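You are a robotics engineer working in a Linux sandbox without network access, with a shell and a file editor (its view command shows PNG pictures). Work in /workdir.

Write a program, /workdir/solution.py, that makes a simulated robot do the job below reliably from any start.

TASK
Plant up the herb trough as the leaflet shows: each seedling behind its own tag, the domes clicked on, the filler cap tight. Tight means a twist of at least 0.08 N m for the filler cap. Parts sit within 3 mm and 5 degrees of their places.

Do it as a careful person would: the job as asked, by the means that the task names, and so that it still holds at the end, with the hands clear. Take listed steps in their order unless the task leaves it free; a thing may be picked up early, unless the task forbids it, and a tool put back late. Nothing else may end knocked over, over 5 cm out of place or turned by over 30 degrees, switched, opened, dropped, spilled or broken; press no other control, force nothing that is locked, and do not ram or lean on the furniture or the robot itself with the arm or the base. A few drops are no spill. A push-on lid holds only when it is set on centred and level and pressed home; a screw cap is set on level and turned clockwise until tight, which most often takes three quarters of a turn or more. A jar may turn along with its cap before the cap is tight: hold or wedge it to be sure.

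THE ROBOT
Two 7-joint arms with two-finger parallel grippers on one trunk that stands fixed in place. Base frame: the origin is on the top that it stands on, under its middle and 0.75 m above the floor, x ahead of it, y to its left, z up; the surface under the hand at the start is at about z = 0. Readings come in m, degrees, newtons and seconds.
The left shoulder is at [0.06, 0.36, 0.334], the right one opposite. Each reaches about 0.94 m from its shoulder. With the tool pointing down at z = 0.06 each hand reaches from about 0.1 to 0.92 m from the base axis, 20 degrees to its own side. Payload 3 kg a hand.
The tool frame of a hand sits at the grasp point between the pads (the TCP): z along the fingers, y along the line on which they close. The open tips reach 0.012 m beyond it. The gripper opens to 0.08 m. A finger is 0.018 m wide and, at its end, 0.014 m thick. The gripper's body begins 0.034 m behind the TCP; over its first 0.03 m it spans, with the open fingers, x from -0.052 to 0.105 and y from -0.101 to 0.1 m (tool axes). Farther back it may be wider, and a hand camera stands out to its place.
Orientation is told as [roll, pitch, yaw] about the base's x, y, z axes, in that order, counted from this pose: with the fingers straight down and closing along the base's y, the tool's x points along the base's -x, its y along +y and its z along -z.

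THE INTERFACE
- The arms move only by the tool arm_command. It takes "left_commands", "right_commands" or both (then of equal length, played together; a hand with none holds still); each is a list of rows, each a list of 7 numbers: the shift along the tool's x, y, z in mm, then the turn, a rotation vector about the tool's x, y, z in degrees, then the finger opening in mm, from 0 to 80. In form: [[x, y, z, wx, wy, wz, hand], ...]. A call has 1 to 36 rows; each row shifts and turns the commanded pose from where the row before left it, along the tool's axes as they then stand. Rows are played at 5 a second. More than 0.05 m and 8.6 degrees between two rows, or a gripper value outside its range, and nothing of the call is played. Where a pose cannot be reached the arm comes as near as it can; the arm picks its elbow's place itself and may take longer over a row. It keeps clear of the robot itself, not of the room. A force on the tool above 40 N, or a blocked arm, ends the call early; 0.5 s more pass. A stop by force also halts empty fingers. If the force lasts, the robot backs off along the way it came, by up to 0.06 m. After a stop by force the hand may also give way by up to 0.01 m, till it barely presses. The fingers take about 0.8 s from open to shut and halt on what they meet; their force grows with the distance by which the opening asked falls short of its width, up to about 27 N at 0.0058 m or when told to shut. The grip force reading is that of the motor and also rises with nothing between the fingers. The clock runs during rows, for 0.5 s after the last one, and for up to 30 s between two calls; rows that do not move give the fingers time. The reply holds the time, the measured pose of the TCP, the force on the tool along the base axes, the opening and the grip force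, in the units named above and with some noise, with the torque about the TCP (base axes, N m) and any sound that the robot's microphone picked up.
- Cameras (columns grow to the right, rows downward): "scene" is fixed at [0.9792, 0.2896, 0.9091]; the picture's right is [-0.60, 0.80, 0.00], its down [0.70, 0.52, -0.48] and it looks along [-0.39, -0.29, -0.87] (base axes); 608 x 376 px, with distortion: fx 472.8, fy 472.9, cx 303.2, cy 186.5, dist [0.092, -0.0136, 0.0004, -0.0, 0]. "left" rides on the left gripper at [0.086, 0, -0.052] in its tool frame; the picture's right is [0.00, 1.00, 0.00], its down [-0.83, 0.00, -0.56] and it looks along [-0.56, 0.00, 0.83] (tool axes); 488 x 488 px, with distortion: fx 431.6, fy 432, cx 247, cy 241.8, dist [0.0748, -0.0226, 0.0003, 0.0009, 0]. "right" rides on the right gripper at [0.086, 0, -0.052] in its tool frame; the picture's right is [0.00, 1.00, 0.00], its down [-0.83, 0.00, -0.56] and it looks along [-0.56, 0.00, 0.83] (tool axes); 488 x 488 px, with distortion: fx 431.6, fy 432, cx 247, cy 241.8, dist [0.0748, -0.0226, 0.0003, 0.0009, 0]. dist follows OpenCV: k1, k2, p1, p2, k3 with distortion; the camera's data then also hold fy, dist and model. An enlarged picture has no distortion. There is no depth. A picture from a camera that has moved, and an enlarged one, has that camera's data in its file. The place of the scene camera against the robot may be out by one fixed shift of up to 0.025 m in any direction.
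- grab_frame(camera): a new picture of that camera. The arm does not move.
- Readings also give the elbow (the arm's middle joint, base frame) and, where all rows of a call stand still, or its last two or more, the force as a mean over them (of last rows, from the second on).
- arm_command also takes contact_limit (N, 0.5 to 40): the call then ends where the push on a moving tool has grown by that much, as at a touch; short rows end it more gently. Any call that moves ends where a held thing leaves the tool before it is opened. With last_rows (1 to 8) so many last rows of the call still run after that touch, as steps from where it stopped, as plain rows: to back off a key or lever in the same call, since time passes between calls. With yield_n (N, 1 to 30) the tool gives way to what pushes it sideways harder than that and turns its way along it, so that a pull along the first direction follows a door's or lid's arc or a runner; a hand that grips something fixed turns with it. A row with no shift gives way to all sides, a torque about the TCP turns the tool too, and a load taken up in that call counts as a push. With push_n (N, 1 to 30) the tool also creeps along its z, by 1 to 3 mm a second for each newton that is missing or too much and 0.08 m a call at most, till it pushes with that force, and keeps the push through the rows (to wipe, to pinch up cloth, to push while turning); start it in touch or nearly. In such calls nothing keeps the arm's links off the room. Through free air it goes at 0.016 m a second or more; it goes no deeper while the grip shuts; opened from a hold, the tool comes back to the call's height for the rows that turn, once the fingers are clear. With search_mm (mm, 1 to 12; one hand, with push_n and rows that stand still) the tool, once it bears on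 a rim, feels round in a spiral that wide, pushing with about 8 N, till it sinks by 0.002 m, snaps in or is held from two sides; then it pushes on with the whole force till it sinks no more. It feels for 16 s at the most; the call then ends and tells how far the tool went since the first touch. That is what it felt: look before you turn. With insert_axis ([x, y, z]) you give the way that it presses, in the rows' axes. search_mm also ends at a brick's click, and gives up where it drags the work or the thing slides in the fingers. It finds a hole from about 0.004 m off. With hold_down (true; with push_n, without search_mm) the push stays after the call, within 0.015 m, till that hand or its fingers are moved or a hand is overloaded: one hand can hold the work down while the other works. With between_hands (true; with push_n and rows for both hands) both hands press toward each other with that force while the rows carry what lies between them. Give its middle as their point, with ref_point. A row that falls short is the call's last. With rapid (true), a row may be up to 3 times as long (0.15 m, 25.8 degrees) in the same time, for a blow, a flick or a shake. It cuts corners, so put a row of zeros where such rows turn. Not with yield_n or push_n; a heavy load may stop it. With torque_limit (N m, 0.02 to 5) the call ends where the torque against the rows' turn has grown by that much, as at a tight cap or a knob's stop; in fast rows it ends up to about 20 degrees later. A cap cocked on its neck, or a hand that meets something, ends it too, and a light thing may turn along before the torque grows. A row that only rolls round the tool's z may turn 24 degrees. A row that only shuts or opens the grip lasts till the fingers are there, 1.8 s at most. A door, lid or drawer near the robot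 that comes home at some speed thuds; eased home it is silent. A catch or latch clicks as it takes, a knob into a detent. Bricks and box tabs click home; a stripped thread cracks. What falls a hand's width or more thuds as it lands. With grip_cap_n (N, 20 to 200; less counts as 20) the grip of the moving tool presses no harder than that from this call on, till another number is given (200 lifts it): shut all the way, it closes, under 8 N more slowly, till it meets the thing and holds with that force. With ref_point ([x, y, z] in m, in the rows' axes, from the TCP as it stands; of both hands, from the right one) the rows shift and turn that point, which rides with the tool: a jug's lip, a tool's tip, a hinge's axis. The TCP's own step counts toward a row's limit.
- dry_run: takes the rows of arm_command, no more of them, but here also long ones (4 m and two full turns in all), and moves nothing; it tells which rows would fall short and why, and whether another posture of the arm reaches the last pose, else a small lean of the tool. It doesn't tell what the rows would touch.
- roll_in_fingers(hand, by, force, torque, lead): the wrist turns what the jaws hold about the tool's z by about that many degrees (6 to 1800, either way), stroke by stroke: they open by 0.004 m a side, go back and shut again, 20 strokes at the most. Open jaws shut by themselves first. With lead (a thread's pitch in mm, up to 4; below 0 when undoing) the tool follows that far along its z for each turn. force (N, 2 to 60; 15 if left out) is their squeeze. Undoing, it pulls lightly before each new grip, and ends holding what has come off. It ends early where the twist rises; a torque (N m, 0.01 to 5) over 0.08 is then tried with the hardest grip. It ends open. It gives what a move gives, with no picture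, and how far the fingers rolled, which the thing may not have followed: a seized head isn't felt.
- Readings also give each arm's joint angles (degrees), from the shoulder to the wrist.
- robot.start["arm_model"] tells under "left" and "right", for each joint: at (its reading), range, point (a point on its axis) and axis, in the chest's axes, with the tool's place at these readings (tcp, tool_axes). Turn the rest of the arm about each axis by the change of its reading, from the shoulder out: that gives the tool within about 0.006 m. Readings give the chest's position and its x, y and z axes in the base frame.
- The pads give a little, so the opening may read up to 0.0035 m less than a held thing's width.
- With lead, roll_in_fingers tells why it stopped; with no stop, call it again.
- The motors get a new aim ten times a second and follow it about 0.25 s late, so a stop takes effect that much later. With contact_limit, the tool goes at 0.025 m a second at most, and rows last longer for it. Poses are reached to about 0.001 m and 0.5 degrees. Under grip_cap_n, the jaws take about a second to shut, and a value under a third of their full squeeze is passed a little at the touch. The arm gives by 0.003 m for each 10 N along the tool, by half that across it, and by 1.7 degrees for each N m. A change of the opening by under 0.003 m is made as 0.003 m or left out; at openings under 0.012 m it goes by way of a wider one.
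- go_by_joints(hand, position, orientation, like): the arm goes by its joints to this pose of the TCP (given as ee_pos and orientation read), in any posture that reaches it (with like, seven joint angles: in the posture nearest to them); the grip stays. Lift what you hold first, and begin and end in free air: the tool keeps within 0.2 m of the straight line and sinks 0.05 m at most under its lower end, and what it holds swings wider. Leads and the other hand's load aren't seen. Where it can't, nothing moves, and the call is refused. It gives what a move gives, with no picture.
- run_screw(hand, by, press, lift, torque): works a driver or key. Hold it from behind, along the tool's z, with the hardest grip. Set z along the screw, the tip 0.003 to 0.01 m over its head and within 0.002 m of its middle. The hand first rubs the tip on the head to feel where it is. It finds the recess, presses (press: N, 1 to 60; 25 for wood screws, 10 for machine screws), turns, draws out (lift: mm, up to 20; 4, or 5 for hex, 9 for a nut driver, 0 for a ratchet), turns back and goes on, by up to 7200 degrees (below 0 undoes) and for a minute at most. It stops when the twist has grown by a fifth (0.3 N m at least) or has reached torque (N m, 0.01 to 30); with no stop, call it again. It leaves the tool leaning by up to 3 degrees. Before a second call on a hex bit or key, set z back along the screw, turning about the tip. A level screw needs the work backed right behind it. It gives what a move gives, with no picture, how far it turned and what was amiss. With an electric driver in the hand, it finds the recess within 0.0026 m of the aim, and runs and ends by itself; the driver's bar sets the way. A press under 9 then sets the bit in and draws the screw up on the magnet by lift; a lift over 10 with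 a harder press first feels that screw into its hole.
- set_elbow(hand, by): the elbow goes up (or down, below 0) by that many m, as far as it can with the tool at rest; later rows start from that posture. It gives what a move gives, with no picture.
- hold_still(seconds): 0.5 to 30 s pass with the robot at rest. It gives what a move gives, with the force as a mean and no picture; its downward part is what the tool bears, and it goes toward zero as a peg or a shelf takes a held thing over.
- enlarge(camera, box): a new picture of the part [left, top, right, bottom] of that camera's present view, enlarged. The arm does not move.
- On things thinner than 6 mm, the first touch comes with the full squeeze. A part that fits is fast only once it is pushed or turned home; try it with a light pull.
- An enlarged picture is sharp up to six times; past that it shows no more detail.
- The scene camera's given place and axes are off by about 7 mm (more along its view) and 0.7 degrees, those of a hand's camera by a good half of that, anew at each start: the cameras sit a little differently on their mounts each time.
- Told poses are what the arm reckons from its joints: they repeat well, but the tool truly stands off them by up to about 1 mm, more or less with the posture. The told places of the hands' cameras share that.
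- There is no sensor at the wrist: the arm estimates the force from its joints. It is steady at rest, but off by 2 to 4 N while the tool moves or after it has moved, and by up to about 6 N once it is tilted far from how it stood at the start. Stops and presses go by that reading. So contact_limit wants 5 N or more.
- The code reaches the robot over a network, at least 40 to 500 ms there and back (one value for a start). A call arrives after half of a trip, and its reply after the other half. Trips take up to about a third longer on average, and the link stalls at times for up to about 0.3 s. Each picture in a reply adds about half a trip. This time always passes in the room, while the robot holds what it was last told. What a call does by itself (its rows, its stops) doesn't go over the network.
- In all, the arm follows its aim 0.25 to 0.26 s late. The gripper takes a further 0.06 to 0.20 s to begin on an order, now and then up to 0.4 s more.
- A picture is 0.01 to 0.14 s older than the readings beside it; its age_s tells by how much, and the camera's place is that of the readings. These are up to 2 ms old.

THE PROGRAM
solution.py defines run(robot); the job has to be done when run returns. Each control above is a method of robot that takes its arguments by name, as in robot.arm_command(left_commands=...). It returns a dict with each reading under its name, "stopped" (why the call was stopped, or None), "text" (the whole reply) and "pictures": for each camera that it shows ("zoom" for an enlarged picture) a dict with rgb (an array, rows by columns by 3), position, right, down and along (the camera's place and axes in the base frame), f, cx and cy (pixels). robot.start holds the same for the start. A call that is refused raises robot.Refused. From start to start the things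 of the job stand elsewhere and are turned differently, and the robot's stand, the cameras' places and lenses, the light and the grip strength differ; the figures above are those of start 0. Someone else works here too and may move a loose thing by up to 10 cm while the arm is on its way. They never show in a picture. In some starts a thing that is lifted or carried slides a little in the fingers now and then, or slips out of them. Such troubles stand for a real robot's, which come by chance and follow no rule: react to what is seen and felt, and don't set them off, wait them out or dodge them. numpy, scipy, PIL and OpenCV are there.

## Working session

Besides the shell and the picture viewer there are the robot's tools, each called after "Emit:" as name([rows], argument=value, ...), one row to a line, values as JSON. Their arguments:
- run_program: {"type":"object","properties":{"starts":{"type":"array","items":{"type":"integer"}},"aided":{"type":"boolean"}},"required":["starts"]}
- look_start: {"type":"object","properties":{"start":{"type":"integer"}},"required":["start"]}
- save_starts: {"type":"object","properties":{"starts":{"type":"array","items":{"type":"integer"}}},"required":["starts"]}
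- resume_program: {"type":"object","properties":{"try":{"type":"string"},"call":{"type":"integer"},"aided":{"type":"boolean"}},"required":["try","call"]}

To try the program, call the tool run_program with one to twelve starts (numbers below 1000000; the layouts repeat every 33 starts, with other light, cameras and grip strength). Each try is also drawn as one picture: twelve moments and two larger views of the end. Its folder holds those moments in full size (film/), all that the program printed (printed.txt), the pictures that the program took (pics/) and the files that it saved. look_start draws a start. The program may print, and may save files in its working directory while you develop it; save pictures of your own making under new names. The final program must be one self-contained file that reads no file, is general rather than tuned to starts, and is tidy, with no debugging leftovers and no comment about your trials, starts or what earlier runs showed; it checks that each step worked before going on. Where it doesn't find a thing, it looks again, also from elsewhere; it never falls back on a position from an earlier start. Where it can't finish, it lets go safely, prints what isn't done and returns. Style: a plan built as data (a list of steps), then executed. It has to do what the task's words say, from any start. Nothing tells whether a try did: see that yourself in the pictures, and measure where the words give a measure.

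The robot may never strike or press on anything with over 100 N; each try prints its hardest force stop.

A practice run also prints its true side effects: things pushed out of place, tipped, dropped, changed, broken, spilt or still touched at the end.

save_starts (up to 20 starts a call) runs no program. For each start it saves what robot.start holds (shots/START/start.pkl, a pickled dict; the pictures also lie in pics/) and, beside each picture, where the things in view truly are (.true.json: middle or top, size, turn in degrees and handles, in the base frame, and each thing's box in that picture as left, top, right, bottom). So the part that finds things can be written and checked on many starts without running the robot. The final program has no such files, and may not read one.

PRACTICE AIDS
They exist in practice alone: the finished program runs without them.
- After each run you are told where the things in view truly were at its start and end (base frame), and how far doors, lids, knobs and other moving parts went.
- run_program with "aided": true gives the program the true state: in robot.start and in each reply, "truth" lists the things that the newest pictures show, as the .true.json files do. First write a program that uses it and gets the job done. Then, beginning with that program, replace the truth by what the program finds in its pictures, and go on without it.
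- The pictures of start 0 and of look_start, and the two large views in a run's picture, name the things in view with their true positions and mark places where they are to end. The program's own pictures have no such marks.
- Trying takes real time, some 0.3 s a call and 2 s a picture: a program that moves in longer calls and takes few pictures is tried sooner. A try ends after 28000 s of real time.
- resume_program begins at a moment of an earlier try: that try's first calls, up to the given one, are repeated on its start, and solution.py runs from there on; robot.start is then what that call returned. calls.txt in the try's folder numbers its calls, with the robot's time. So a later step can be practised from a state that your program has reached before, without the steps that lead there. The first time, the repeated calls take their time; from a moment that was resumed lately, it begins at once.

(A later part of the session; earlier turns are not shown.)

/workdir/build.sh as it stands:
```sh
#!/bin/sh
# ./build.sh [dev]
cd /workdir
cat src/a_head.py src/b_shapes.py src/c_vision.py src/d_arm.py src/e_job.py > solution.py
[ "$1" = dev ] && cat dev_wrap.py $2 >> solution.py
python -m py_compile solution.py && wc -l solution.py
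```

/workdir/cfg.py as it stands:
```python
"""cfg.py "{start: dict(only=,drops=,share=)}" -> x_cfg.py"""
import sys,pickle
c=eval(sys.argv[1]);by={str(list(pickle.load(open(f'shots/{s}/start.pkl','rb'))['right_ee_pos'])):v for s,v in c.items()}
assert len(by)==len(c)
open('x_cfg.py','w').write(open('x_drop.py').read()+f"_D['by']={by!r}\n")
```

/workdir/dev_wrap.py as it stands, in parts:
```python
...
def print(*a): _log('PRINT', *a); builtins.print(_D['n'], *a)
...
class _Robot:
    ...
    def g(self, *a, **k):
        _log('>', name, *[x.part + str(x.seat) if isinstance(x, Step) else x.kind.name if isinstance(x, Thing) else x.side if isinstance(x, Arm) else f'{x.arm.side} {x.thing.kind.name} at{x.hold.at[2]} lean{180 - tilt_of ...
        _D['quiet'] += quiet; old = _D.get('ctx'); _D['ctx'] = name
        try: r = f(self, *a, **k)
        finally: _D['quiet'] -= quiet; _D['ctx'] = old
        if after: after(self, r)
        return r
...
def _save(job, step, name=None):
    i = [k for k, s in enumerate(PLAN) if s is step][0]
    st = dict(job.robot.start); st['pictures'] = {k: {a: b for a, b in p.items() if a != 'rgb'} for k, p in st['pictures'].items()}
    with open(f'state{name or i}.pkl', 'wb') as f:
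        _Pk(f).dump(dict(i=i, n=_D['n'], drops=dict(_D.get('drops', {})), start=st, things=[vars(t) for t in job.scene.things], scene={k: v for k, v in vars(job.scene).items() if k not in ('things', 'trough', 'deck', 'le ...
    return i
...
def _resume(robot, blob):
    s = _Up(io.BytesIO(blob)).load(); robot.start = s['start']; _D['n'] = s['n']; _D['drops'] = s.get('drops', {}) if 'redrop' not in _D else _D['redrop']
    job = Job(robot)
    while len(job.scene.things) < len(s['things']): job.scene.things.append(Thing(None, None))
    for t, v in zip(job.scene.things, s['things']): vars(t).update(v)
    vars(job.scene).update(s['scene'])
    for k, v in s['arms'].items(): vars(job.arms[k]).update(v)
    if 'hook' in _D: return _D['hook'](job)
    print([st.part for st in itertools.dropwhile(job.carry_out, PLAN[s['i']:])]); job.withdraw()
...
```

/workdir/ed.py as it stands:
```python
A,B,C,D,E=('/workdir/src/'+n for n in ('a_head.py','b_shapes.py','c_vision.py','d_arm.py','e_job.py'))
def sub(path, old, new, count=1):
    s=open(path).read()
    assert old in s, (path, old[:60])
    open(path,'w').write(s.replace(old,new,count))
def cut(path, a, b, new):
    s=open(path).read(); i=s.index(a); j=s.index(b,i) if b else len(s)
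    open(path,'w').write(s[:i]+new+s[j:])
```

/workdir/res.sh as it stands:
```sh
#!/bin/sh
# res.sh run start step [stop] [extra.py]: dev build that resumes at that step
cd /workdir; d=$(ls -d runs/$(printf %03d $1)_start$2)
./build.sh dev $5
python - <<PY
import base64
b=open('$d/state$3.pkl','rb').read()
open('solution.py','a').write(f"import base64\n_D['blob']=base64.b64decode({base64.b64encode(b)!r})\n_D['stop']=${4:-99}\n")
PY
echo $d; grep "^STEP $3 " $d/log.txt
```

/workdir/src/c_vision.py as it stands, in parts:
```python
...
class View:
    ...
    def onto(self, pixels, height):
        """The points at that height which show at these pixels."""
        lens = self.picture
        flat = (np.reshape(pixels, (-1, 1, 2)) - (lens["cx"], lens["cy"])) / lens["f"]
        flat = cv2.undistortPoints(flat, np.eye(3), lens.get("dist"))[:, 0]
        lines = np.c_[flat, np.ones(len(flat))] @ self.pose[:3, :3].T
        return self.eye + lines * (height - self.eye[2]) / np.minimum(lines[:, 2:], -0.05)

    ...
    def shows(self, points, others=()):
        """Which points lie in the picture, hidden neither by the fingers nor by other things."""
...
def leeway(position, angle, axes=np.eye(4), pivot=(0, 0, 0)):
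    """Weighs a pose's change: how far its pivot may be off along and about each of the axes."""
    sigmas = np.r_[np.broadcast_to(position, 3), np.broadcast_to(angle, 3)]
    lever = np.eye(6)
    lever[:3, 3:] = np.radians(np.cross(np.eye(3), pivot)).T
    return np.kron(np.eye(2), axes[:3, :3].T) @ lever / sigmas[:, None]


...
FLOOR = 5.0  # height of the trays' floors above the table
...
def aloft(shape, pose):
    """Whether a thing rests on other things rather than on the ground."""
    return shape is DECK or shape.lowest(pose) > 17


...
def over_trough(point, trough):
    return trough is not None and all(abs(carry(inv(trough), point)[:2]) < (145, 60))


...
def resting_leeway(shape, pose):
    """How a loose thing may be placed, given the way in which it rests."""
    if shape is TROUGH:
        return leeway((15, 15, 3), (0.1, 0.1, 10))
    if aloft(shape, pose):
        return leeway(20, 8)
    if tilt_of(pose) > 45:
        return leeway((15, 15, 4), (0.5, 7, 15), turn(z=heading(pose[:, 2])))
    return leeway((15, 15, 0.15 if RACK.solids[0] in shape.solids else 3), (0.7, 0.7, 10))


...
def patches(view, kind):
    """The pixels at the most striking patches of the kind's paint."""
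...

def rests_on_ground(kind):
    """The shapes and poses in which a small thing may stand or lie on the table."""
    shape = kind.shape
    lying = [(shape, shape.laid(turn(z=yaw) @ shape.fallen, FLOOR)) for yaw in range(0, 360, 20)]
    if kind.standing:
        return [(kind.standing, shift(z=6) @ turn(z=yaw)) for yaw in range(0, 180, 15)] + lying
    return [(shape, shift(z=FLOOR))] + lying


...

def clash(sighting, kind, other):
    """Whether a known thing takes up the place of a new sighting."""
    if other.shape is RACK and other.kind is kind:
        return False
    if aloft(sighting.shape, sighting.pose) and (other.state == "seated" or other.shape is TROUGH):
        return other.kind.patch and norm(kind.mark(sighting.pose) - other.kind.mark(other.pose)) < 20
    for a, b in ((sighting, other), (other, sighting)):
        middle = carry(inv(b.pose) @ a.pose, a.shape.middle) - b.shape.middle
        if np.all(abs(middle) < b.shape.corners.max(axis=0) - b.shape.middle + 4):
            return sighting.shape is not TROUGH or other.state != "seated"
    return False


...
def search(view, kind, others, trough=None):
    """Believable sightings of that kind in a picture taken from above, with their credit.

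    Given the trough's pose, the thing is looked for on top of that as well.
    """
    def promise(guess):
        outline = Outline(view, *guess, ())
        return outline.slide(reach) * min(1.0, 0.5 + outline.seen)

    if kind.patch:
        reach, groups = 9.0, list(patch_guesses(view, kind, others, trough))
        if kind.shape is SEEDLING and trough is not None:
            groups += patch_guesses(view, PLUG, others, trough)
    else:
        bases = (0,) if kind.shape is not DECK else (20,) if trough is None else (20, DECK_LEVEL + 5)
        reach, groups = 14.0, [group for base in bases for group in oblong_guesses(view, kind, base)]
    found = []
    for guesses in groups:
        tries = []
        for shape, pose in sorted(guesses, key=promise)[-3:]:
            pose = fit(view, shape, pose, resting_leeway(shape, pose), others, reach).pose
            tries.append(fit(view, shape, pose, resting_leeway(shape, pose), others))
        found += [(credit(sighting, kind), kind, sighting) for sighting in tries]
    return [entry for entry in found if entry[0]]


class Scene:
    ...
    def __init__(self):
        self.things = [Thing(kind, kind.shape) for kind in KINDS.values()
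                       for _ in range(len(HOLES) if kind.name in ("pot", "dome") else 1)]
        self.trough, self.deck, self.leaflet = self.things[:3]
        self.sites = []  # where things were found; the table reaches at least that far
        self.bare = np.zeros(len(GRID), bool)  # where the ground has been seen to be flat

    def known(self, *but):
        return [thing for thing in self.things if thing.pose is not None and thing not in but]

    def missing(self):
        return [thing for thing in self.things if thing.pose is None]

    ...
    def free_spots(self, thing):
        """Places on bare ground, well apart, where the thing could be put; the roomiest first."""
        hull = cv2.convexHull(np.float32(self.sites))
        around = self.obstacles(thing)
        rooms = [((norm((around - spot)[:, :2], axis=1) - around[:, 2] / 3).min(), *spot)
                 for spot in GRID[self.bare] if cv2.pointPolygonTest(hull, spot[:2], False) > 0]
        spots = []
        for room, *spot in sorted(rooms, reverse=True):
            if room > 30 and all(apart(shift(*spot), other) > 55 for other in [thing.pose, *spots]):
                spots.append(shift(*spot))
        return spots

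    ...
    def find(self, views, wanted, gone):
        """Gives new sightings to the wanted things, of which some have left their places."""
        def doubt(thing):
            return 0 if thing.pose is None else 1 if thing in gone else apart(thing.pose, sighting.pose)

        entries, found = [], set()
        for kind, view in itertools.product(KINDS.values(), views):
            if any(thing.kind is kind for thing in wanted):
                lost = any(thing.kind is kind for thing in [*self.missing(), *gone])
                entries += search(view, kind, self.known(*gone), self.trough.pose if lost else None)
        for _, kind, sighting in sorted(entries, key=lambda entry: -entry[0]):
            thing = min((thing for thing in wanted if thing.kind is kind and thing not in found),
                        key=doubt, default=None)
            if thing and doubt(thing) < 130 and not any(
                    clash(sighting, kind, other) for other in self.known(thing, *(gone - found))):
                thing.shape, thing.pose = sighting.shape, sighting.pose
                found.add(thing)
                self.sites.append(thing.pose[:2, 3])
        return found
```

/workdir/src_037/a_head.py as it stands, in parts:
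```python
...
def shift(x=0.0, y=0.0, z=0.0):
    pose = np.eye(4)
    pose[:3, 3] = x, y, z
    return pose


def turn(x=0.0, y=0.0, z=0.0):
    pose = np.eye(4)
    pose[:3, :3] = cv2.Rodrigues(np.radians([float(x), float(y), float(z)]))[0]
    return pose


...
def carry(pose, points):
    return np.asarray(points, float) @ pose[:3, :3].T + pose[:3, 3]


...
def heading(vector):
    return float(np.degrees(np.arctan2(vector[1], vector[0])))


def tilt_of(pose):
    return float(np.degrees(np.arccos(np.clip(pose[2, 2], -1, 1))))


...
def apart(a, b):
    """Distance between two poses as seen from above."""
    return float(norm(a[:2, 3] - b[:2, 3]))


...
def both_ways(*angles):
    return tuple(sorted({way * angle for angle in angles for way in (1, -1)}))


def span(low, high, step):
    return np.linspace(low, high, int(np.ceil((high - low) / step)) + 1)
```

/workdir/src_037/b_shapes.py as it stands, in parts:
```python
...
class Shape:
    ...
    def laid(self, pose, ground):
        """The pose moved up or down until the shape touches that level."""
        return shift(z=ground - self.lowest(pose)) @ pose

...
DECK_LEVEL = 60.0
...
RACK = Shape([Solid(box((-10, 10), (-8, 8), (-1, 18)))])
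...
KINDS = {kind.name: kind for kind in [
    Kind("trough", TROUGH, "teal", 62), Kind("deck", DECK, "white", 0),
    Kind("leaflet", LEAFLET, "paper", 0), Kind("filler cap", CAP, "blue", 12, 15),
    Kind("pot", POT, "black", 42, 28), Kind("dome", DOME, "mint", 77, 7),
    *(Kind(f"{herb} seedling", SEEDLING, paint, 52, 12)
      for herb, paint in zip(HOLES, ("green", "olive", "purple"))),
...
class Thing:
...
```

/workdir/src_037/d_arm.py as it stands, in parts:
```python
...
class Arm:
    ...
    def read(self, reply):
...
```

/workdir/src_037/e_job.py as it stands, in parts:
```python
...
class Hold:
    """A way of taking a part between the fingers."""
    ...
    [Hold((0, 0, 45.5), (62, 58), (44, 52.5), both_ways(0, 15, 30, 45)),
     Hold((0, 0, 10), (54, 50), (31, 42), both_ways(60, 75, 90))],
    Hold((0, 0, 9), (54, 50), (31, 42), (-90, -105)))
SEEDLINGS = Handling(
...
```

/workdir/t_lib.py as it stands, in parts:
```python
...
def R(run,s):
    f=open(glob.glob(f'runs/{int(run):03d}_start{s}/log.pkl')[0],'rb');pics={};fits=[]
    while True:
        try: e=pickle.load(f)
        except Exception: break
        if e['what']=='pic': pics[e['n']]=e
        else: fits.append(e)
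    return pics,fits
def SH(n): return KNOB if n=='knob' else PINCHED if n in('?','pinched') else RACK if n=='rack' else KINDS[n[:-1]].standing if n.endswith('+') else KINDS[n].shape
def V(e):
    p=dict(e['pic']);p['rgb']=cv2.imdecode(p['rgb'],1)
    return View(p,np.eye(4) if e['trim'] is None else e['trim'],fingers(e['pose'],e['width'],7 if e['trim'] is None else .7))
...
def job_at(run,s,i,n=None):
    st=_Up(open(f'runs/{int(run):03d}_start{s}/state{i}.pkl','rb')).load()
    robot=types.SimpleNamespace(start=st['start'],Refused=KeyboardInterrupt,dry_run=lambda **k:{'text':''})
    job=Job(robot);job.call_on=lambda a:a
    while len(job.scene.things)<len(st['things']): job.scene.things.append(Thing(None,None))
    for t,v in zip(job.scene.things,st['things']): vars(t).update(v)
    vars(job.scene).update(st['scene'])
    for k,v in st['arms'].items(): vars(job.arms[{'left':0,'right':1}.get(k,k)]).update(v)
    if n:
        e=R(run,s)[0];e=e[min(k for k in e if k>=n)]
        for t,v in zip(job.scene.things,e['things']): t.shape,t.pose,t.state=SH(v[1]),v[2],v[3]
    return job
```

View /workdir/v/a.png

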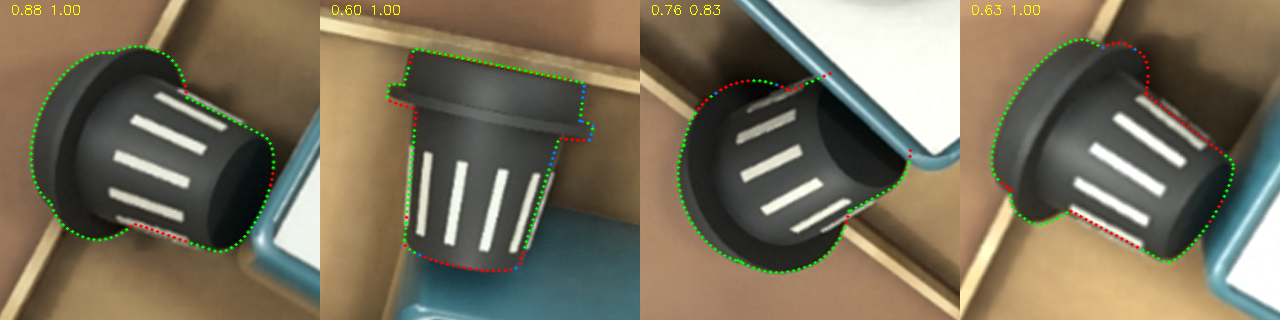

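```bash
cd /workdir && python - <<'E'
from ed import *
sub(C,'''    if tilt_of(pose) > 45:
        return leeway((15, 15, 4), (0.5, 7, 15), turn(z=heading(pose[:, 2])))''','''    if tilt_of(pose) > 10:
        return leeway((15, 15, 4), (7, 7, 15))''')
cut(C,'def rests_on_ground','def clash','''def usual_rests(kind):
    """The shapes and poses in which a small thing may stand or lie on the table."""
    shape = kind.shape
    lying = [(shape, shape.laid(turn(z=yaw) @ shape.fallen, FLOOR)) for yaw in range(0, 360, 20)]
    if kind.standing:
        return [(kind.standing, shift(z=6) @ turn(z=yaw)) for yaw in range(0, 180, 15)] + lying
    return [(shape, shift(z=FLOOR))] + lying


def tumbled_rests(kind, ground):
    """Likewise for a thing that has fallen to that level, where it may lean or sit in a hole."""
    shape, spins = kind.shape, range(0, 180, 45 if kind.standing else 180)
    turns = [turn(z=yaw) @ turn(x=tilt) @ turn(z=spin) for tilt in range(0, 181, 30) for spin in spins
             for yaw in span(0, 340, 20 / max(np.sin(np.radians(tilt)), 0.1))]
    return [(shape, shape.laid(pose, ground - sunk)) for pose in turns
            for sunk, steepest in ((0, 181), (12, 31), (38, 1))
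            if tilt_of(pose) < steepest and sunk < ground]


def patch_guesses(view, kind, others, trough):
    """For each patch of the thing's paint, the ways in which it could rest there."""
    def possible(shape, pose):
        if aloft(shape, pose):
            return over_trough(kind.mark(pose), trough)
        return shape is not kind.standing or all(apart(pose, rack.pose) < 15 for rack in racks)

    racks = [other for other in others if other.shape is RACK and other.kind is kind]
    grounds = () if trough is None else (FLOOR, DECK_LEVEL + 3)
    ways = [usual_rests(kind), *(tumbled_rests(kind, ground) for ground in grounds)]
    for pixel, rests in itertools.product(patches(view, kind), ways):
        guesses = []
        for shape, rest in rests:
            mark = view.onto(pixel, kind.mark(rest)[2])
            pose = shift(*(mark[0] - kind.mark(rest))) @ rest
            if possible(shape, pose) and view.shows(mark, others)[0]:
                guesses.append((shape, pose))
        yield guesses


''')
sub(C,'''    Given the trough's pose, the thing is looked for on top of that as well.
''','''    Given the trough's pose, the thing may have tumbled, also onto the trough.
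''')
sub(C,'''        self.sites = []  # where things were found; the table reaches at least that far''','''        self.sites = {}  # where each thing was first found; the table reaches at least that far''')
sub(C,'np.float32(self.sites)','np.float32(list(self.sites.values()))')
sub(C,'self.sites.append(thing.pose[:2, 3])','self.sites.setdefault(thing, thing.pose[:2, 3])')
sub(C,'''        entries, found = [], set()
        for kind, view in itertools.product(KINDS.values(), views):
            if any(thing.kind is kind for thing in wanted):
                lost = any(thing.kind is kind for thing in [*self.missing(), *gone])
                entries += search(view, kind, self.known(*gone), self.trough.pose if lost else None)
''','''        entries, found = [], set()
        lost = {thing.kind for thing in self.sites if thing.pose is None or thing in gone}
        for kind, view in itertools.product(KINDS.values(), views):
            if any(thing.kind is kind for thing in wanted):
                trough = self.trough.pose if kind in lost else None
                entries += search(view, kind, self.known(*gone), trough)
''')
sub(E,'''     Hold((0, 0, 10), (54, 50), (31, 42), both_ways(60, 75, 90))],
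    Hold((0, 0, 9), (54, 50), (31, 42), (-90, -105)))''','''     Hold((0, 0, 10), (54, 50), (31, 42), both_ways(60, 75, 90)),
     Hold((0, 0, 17), (50, 50), (33, 43), both_ways(75, 90, 105, 120))],
    Hold((0, 0, 9), (54, 50), (31, 42), (-90, -105, -120, -135)))''')
# dev: sites keyed by thing -> index
s=open('dev_wrap.py').read()
s=s.replace("scene={k: v for k, v in vars(job.scene).items() if k not in ('things', 'trough', 'deck', 'leaflet')}","scene={k: list(v.values()) if k == 'sites' else v for k, v in vars(job.scene).items() if k not in ('things', 'trough', 'deck', 'leaflet')}")
s=s.replace("    vars(job.scene).update(s['scene'])\n","    vars(job.scene).update(s['scene']); job.scene.sites = dict(zip(job.scene.things, job.scene.sites))\n")
open('dev_wrap.py','w').write(s)
s=open('t_lib.py').read()
s=s.replace("    vars(job.scene).update(st['scene'])\n","    vars(job.scene).update(st['scene']); job.scene.sites = dict(zip(job.scene.things, job.scene.sites))\n")
open('t_lib.py','w').write(s)
E
cat > t_f.py <<'E'
"""t_f.py run start name n,n,.. : search a lost thing in these pictures"""
from t_lib import *
import sys
run,s,nm=sys.argv[1:4];pics,_=R(run,s)
for n in map(int,sys.argv[4].split(',')):
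    e=pics[n];th=[Thing(KINDS[t[0]],SH(t[1]),t[2],t[3]) for t in e['things'] if t[2] is not None and not(t[0]==nm and t[3]=='loose' and (nm not in('pot','dome') or tilt_of(t[2])>10))]
    t0=time.time();r=search(V(e),KINDS[nm],th,th[0].pose)
    print(n,'%.1fs'%(time.time()-t0),[(round(c,2),round(g.score,2),carry(g.pose,g.shape.middle).round().tolist(),round(tilt_of(g.pose))) for c,_,g in sorted(r,key=lambda e:-e[0])[:3]])
E
python t_f.py 37 57 pot 125,127,129,131,133,141,174
```

```text
125 1.1s []
127 1.3s [(np.float64(1.44), 0.68, [551.0, -227.0, 37.0], 116)]
129 1.8s [(np.float64(1.51), 0.74, [554.0, -227.0, 39.0], 114), (np.float64(1.43), 0.66, [554.0, -227.0, 32.0], 89), (np.float64(1.43), 0.7, [554.0, -224.0, 26.0], 80)]
131 1.9s [(np.float64(1.6), 0.9, [553.0, -226.0, 30.0], 115), (np.float64(1.57), 0.84, [505.0, -147.0, 77.0], 179), (np.float64(1.54), 0.83, [505.0, -147.0, 77.0], 179)]
133 1.9s [(np.float64(1.54), 0.82, [554.0, -226.0, 30.0], 116), (np.float64(1.44), 0.72, [551.0, -226.0, 35.0], 71)]
141 1.9s [(np.float64(1.36), 0.63, [554.0, -225.0, 31.0], 116)]
174 2.0s [(np.float64(1.59), 0.87, [553.0, -226.0, 30.0], 115), (np.float64(1.33), 0.66, [553.0, -222.0, 22.0], 99)]
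```

```bash
cd /workdir && ./res.sh 37 57 4 4; grep -n "^ *172" runs/037_start57/calls.txt | head -2
```

```text
1883 solution.py
runs/037_start57
STEP 4 pot call 172 t448 r677
172:172 448.0 s grab_frame
```

Emit:
resume_program(try="037_start57", call=172, aided=true)

```text
start 57: the program ran to its end; ended at 595 s after 67 calls; force stops 0; side effects: none; picture: runs/038_start57/film.png
truly, at the start (base frame, m): herb trough middle [0.513, -0.056, 0.031], turned 90.0 degrees; pot deck middle [0.469, -0.448, 0.025], turned 7.0 degrees; wick pot middle [0.672, -0.444, 0.032], turned -52.0 degrees; basil seedling middle [0.564, 0.257, 0.036], turned 88.0 degrees; basil tag middle [0.648, 0.339, 0.025], turned 88.0 degrees; wick pot middle [0.546, -0.343, 0.032], turned 93.0 degrees; chive seedling middle [0.568, 0.342, 0.038], turned 88.0 degrees; chive tag middle [0.641, 0.169, 0.025], turned 88.0 degrees; wick pot middle [0.445, -0.29, 0.032], turned -59.0 degrees; red kale seedling middle [0.559, 0.158, 0.035], turned 0.0 degrees; red kale tag middle [0.644, 0.254, 0.025], turned 88.0 degrees; filler cap middle [0.535, -0.269, 0.013], turned -92.0 degrees; clear dome middle [0.466, 0.176, 0.047], turned 88.0 degrees; clear dome middle [0.469, 0.261, 0.047], turned 88.0 degrees; clear dome middle [0.473, 0.346, 0.047], turned 88.0 degrees; parts tray middle [0.554, 0.258, 0.012], turned 88.0 degrees
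truly, at the end (base frame, m): herb trough middle [0.512, -0.056, 0.031], turned 90.0 degrees; pot deck middle [0.513, -0.057, 0.067], turned 90.0 degrees; wick pot middle [0.505, -0.077, 0.048], turned -32.0 degrees; basil seedling middle [0.564, 0.257, 0.036], turned 88.0 degrees; basil tag middle [0.648, 0.339, 0.025], turned 88.0 degrees; wick pot middle [0.505, -0.007, 0.048], turned -144.0 degrees; chive seedling middle [0.568, 0.342, 0.038], turned 88.0 degrees; chive tag middle [0.641, 0.169, 0.025], turned 88.0 degrees; wick pot middle [0.505, -0.147, 0.048], turned 18.0 degrees; red kale seedling middle [0.559, 0.158, 0.035], turned 0.0 degrees; red kale tag middle [0.644, 0.254, 0.025], turned 88.0 degrees; filler cap middle [0.505, 0.051, 0.069], turned 118.0 degrees; clear dome middle [0.466, 0.176, 0.047], turned 88.0 degrees; clear dome middle [0.469, 0.261, 0.047], turned 88.0 degrees; clear dome middle [0.473, 0.346, 0.047], turned 88.0 degrees; herb trough leaflet middle [0.257, -0.054, 0.133], turned 85.0 degrees
CRASH SystemError: dev stop
```

```bash
cd /workdir && python cfg.py "{**{s: dict(only=(0,1,2,3,4),drops={0:14,1:12,2:12,3:12,4:12},share=(.1,.95)) for s in (1,3,5,6,8,12,16,17)}, **{s: dict(only=(0,2,3,4,6,9,11,12,13),drops={11:12,12:12,13:12},share=(.1,.95)) for s in (20,21,22,32)}}"; ./build.sh dev x_cfg.py
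```

```text
1917 solution.py
```

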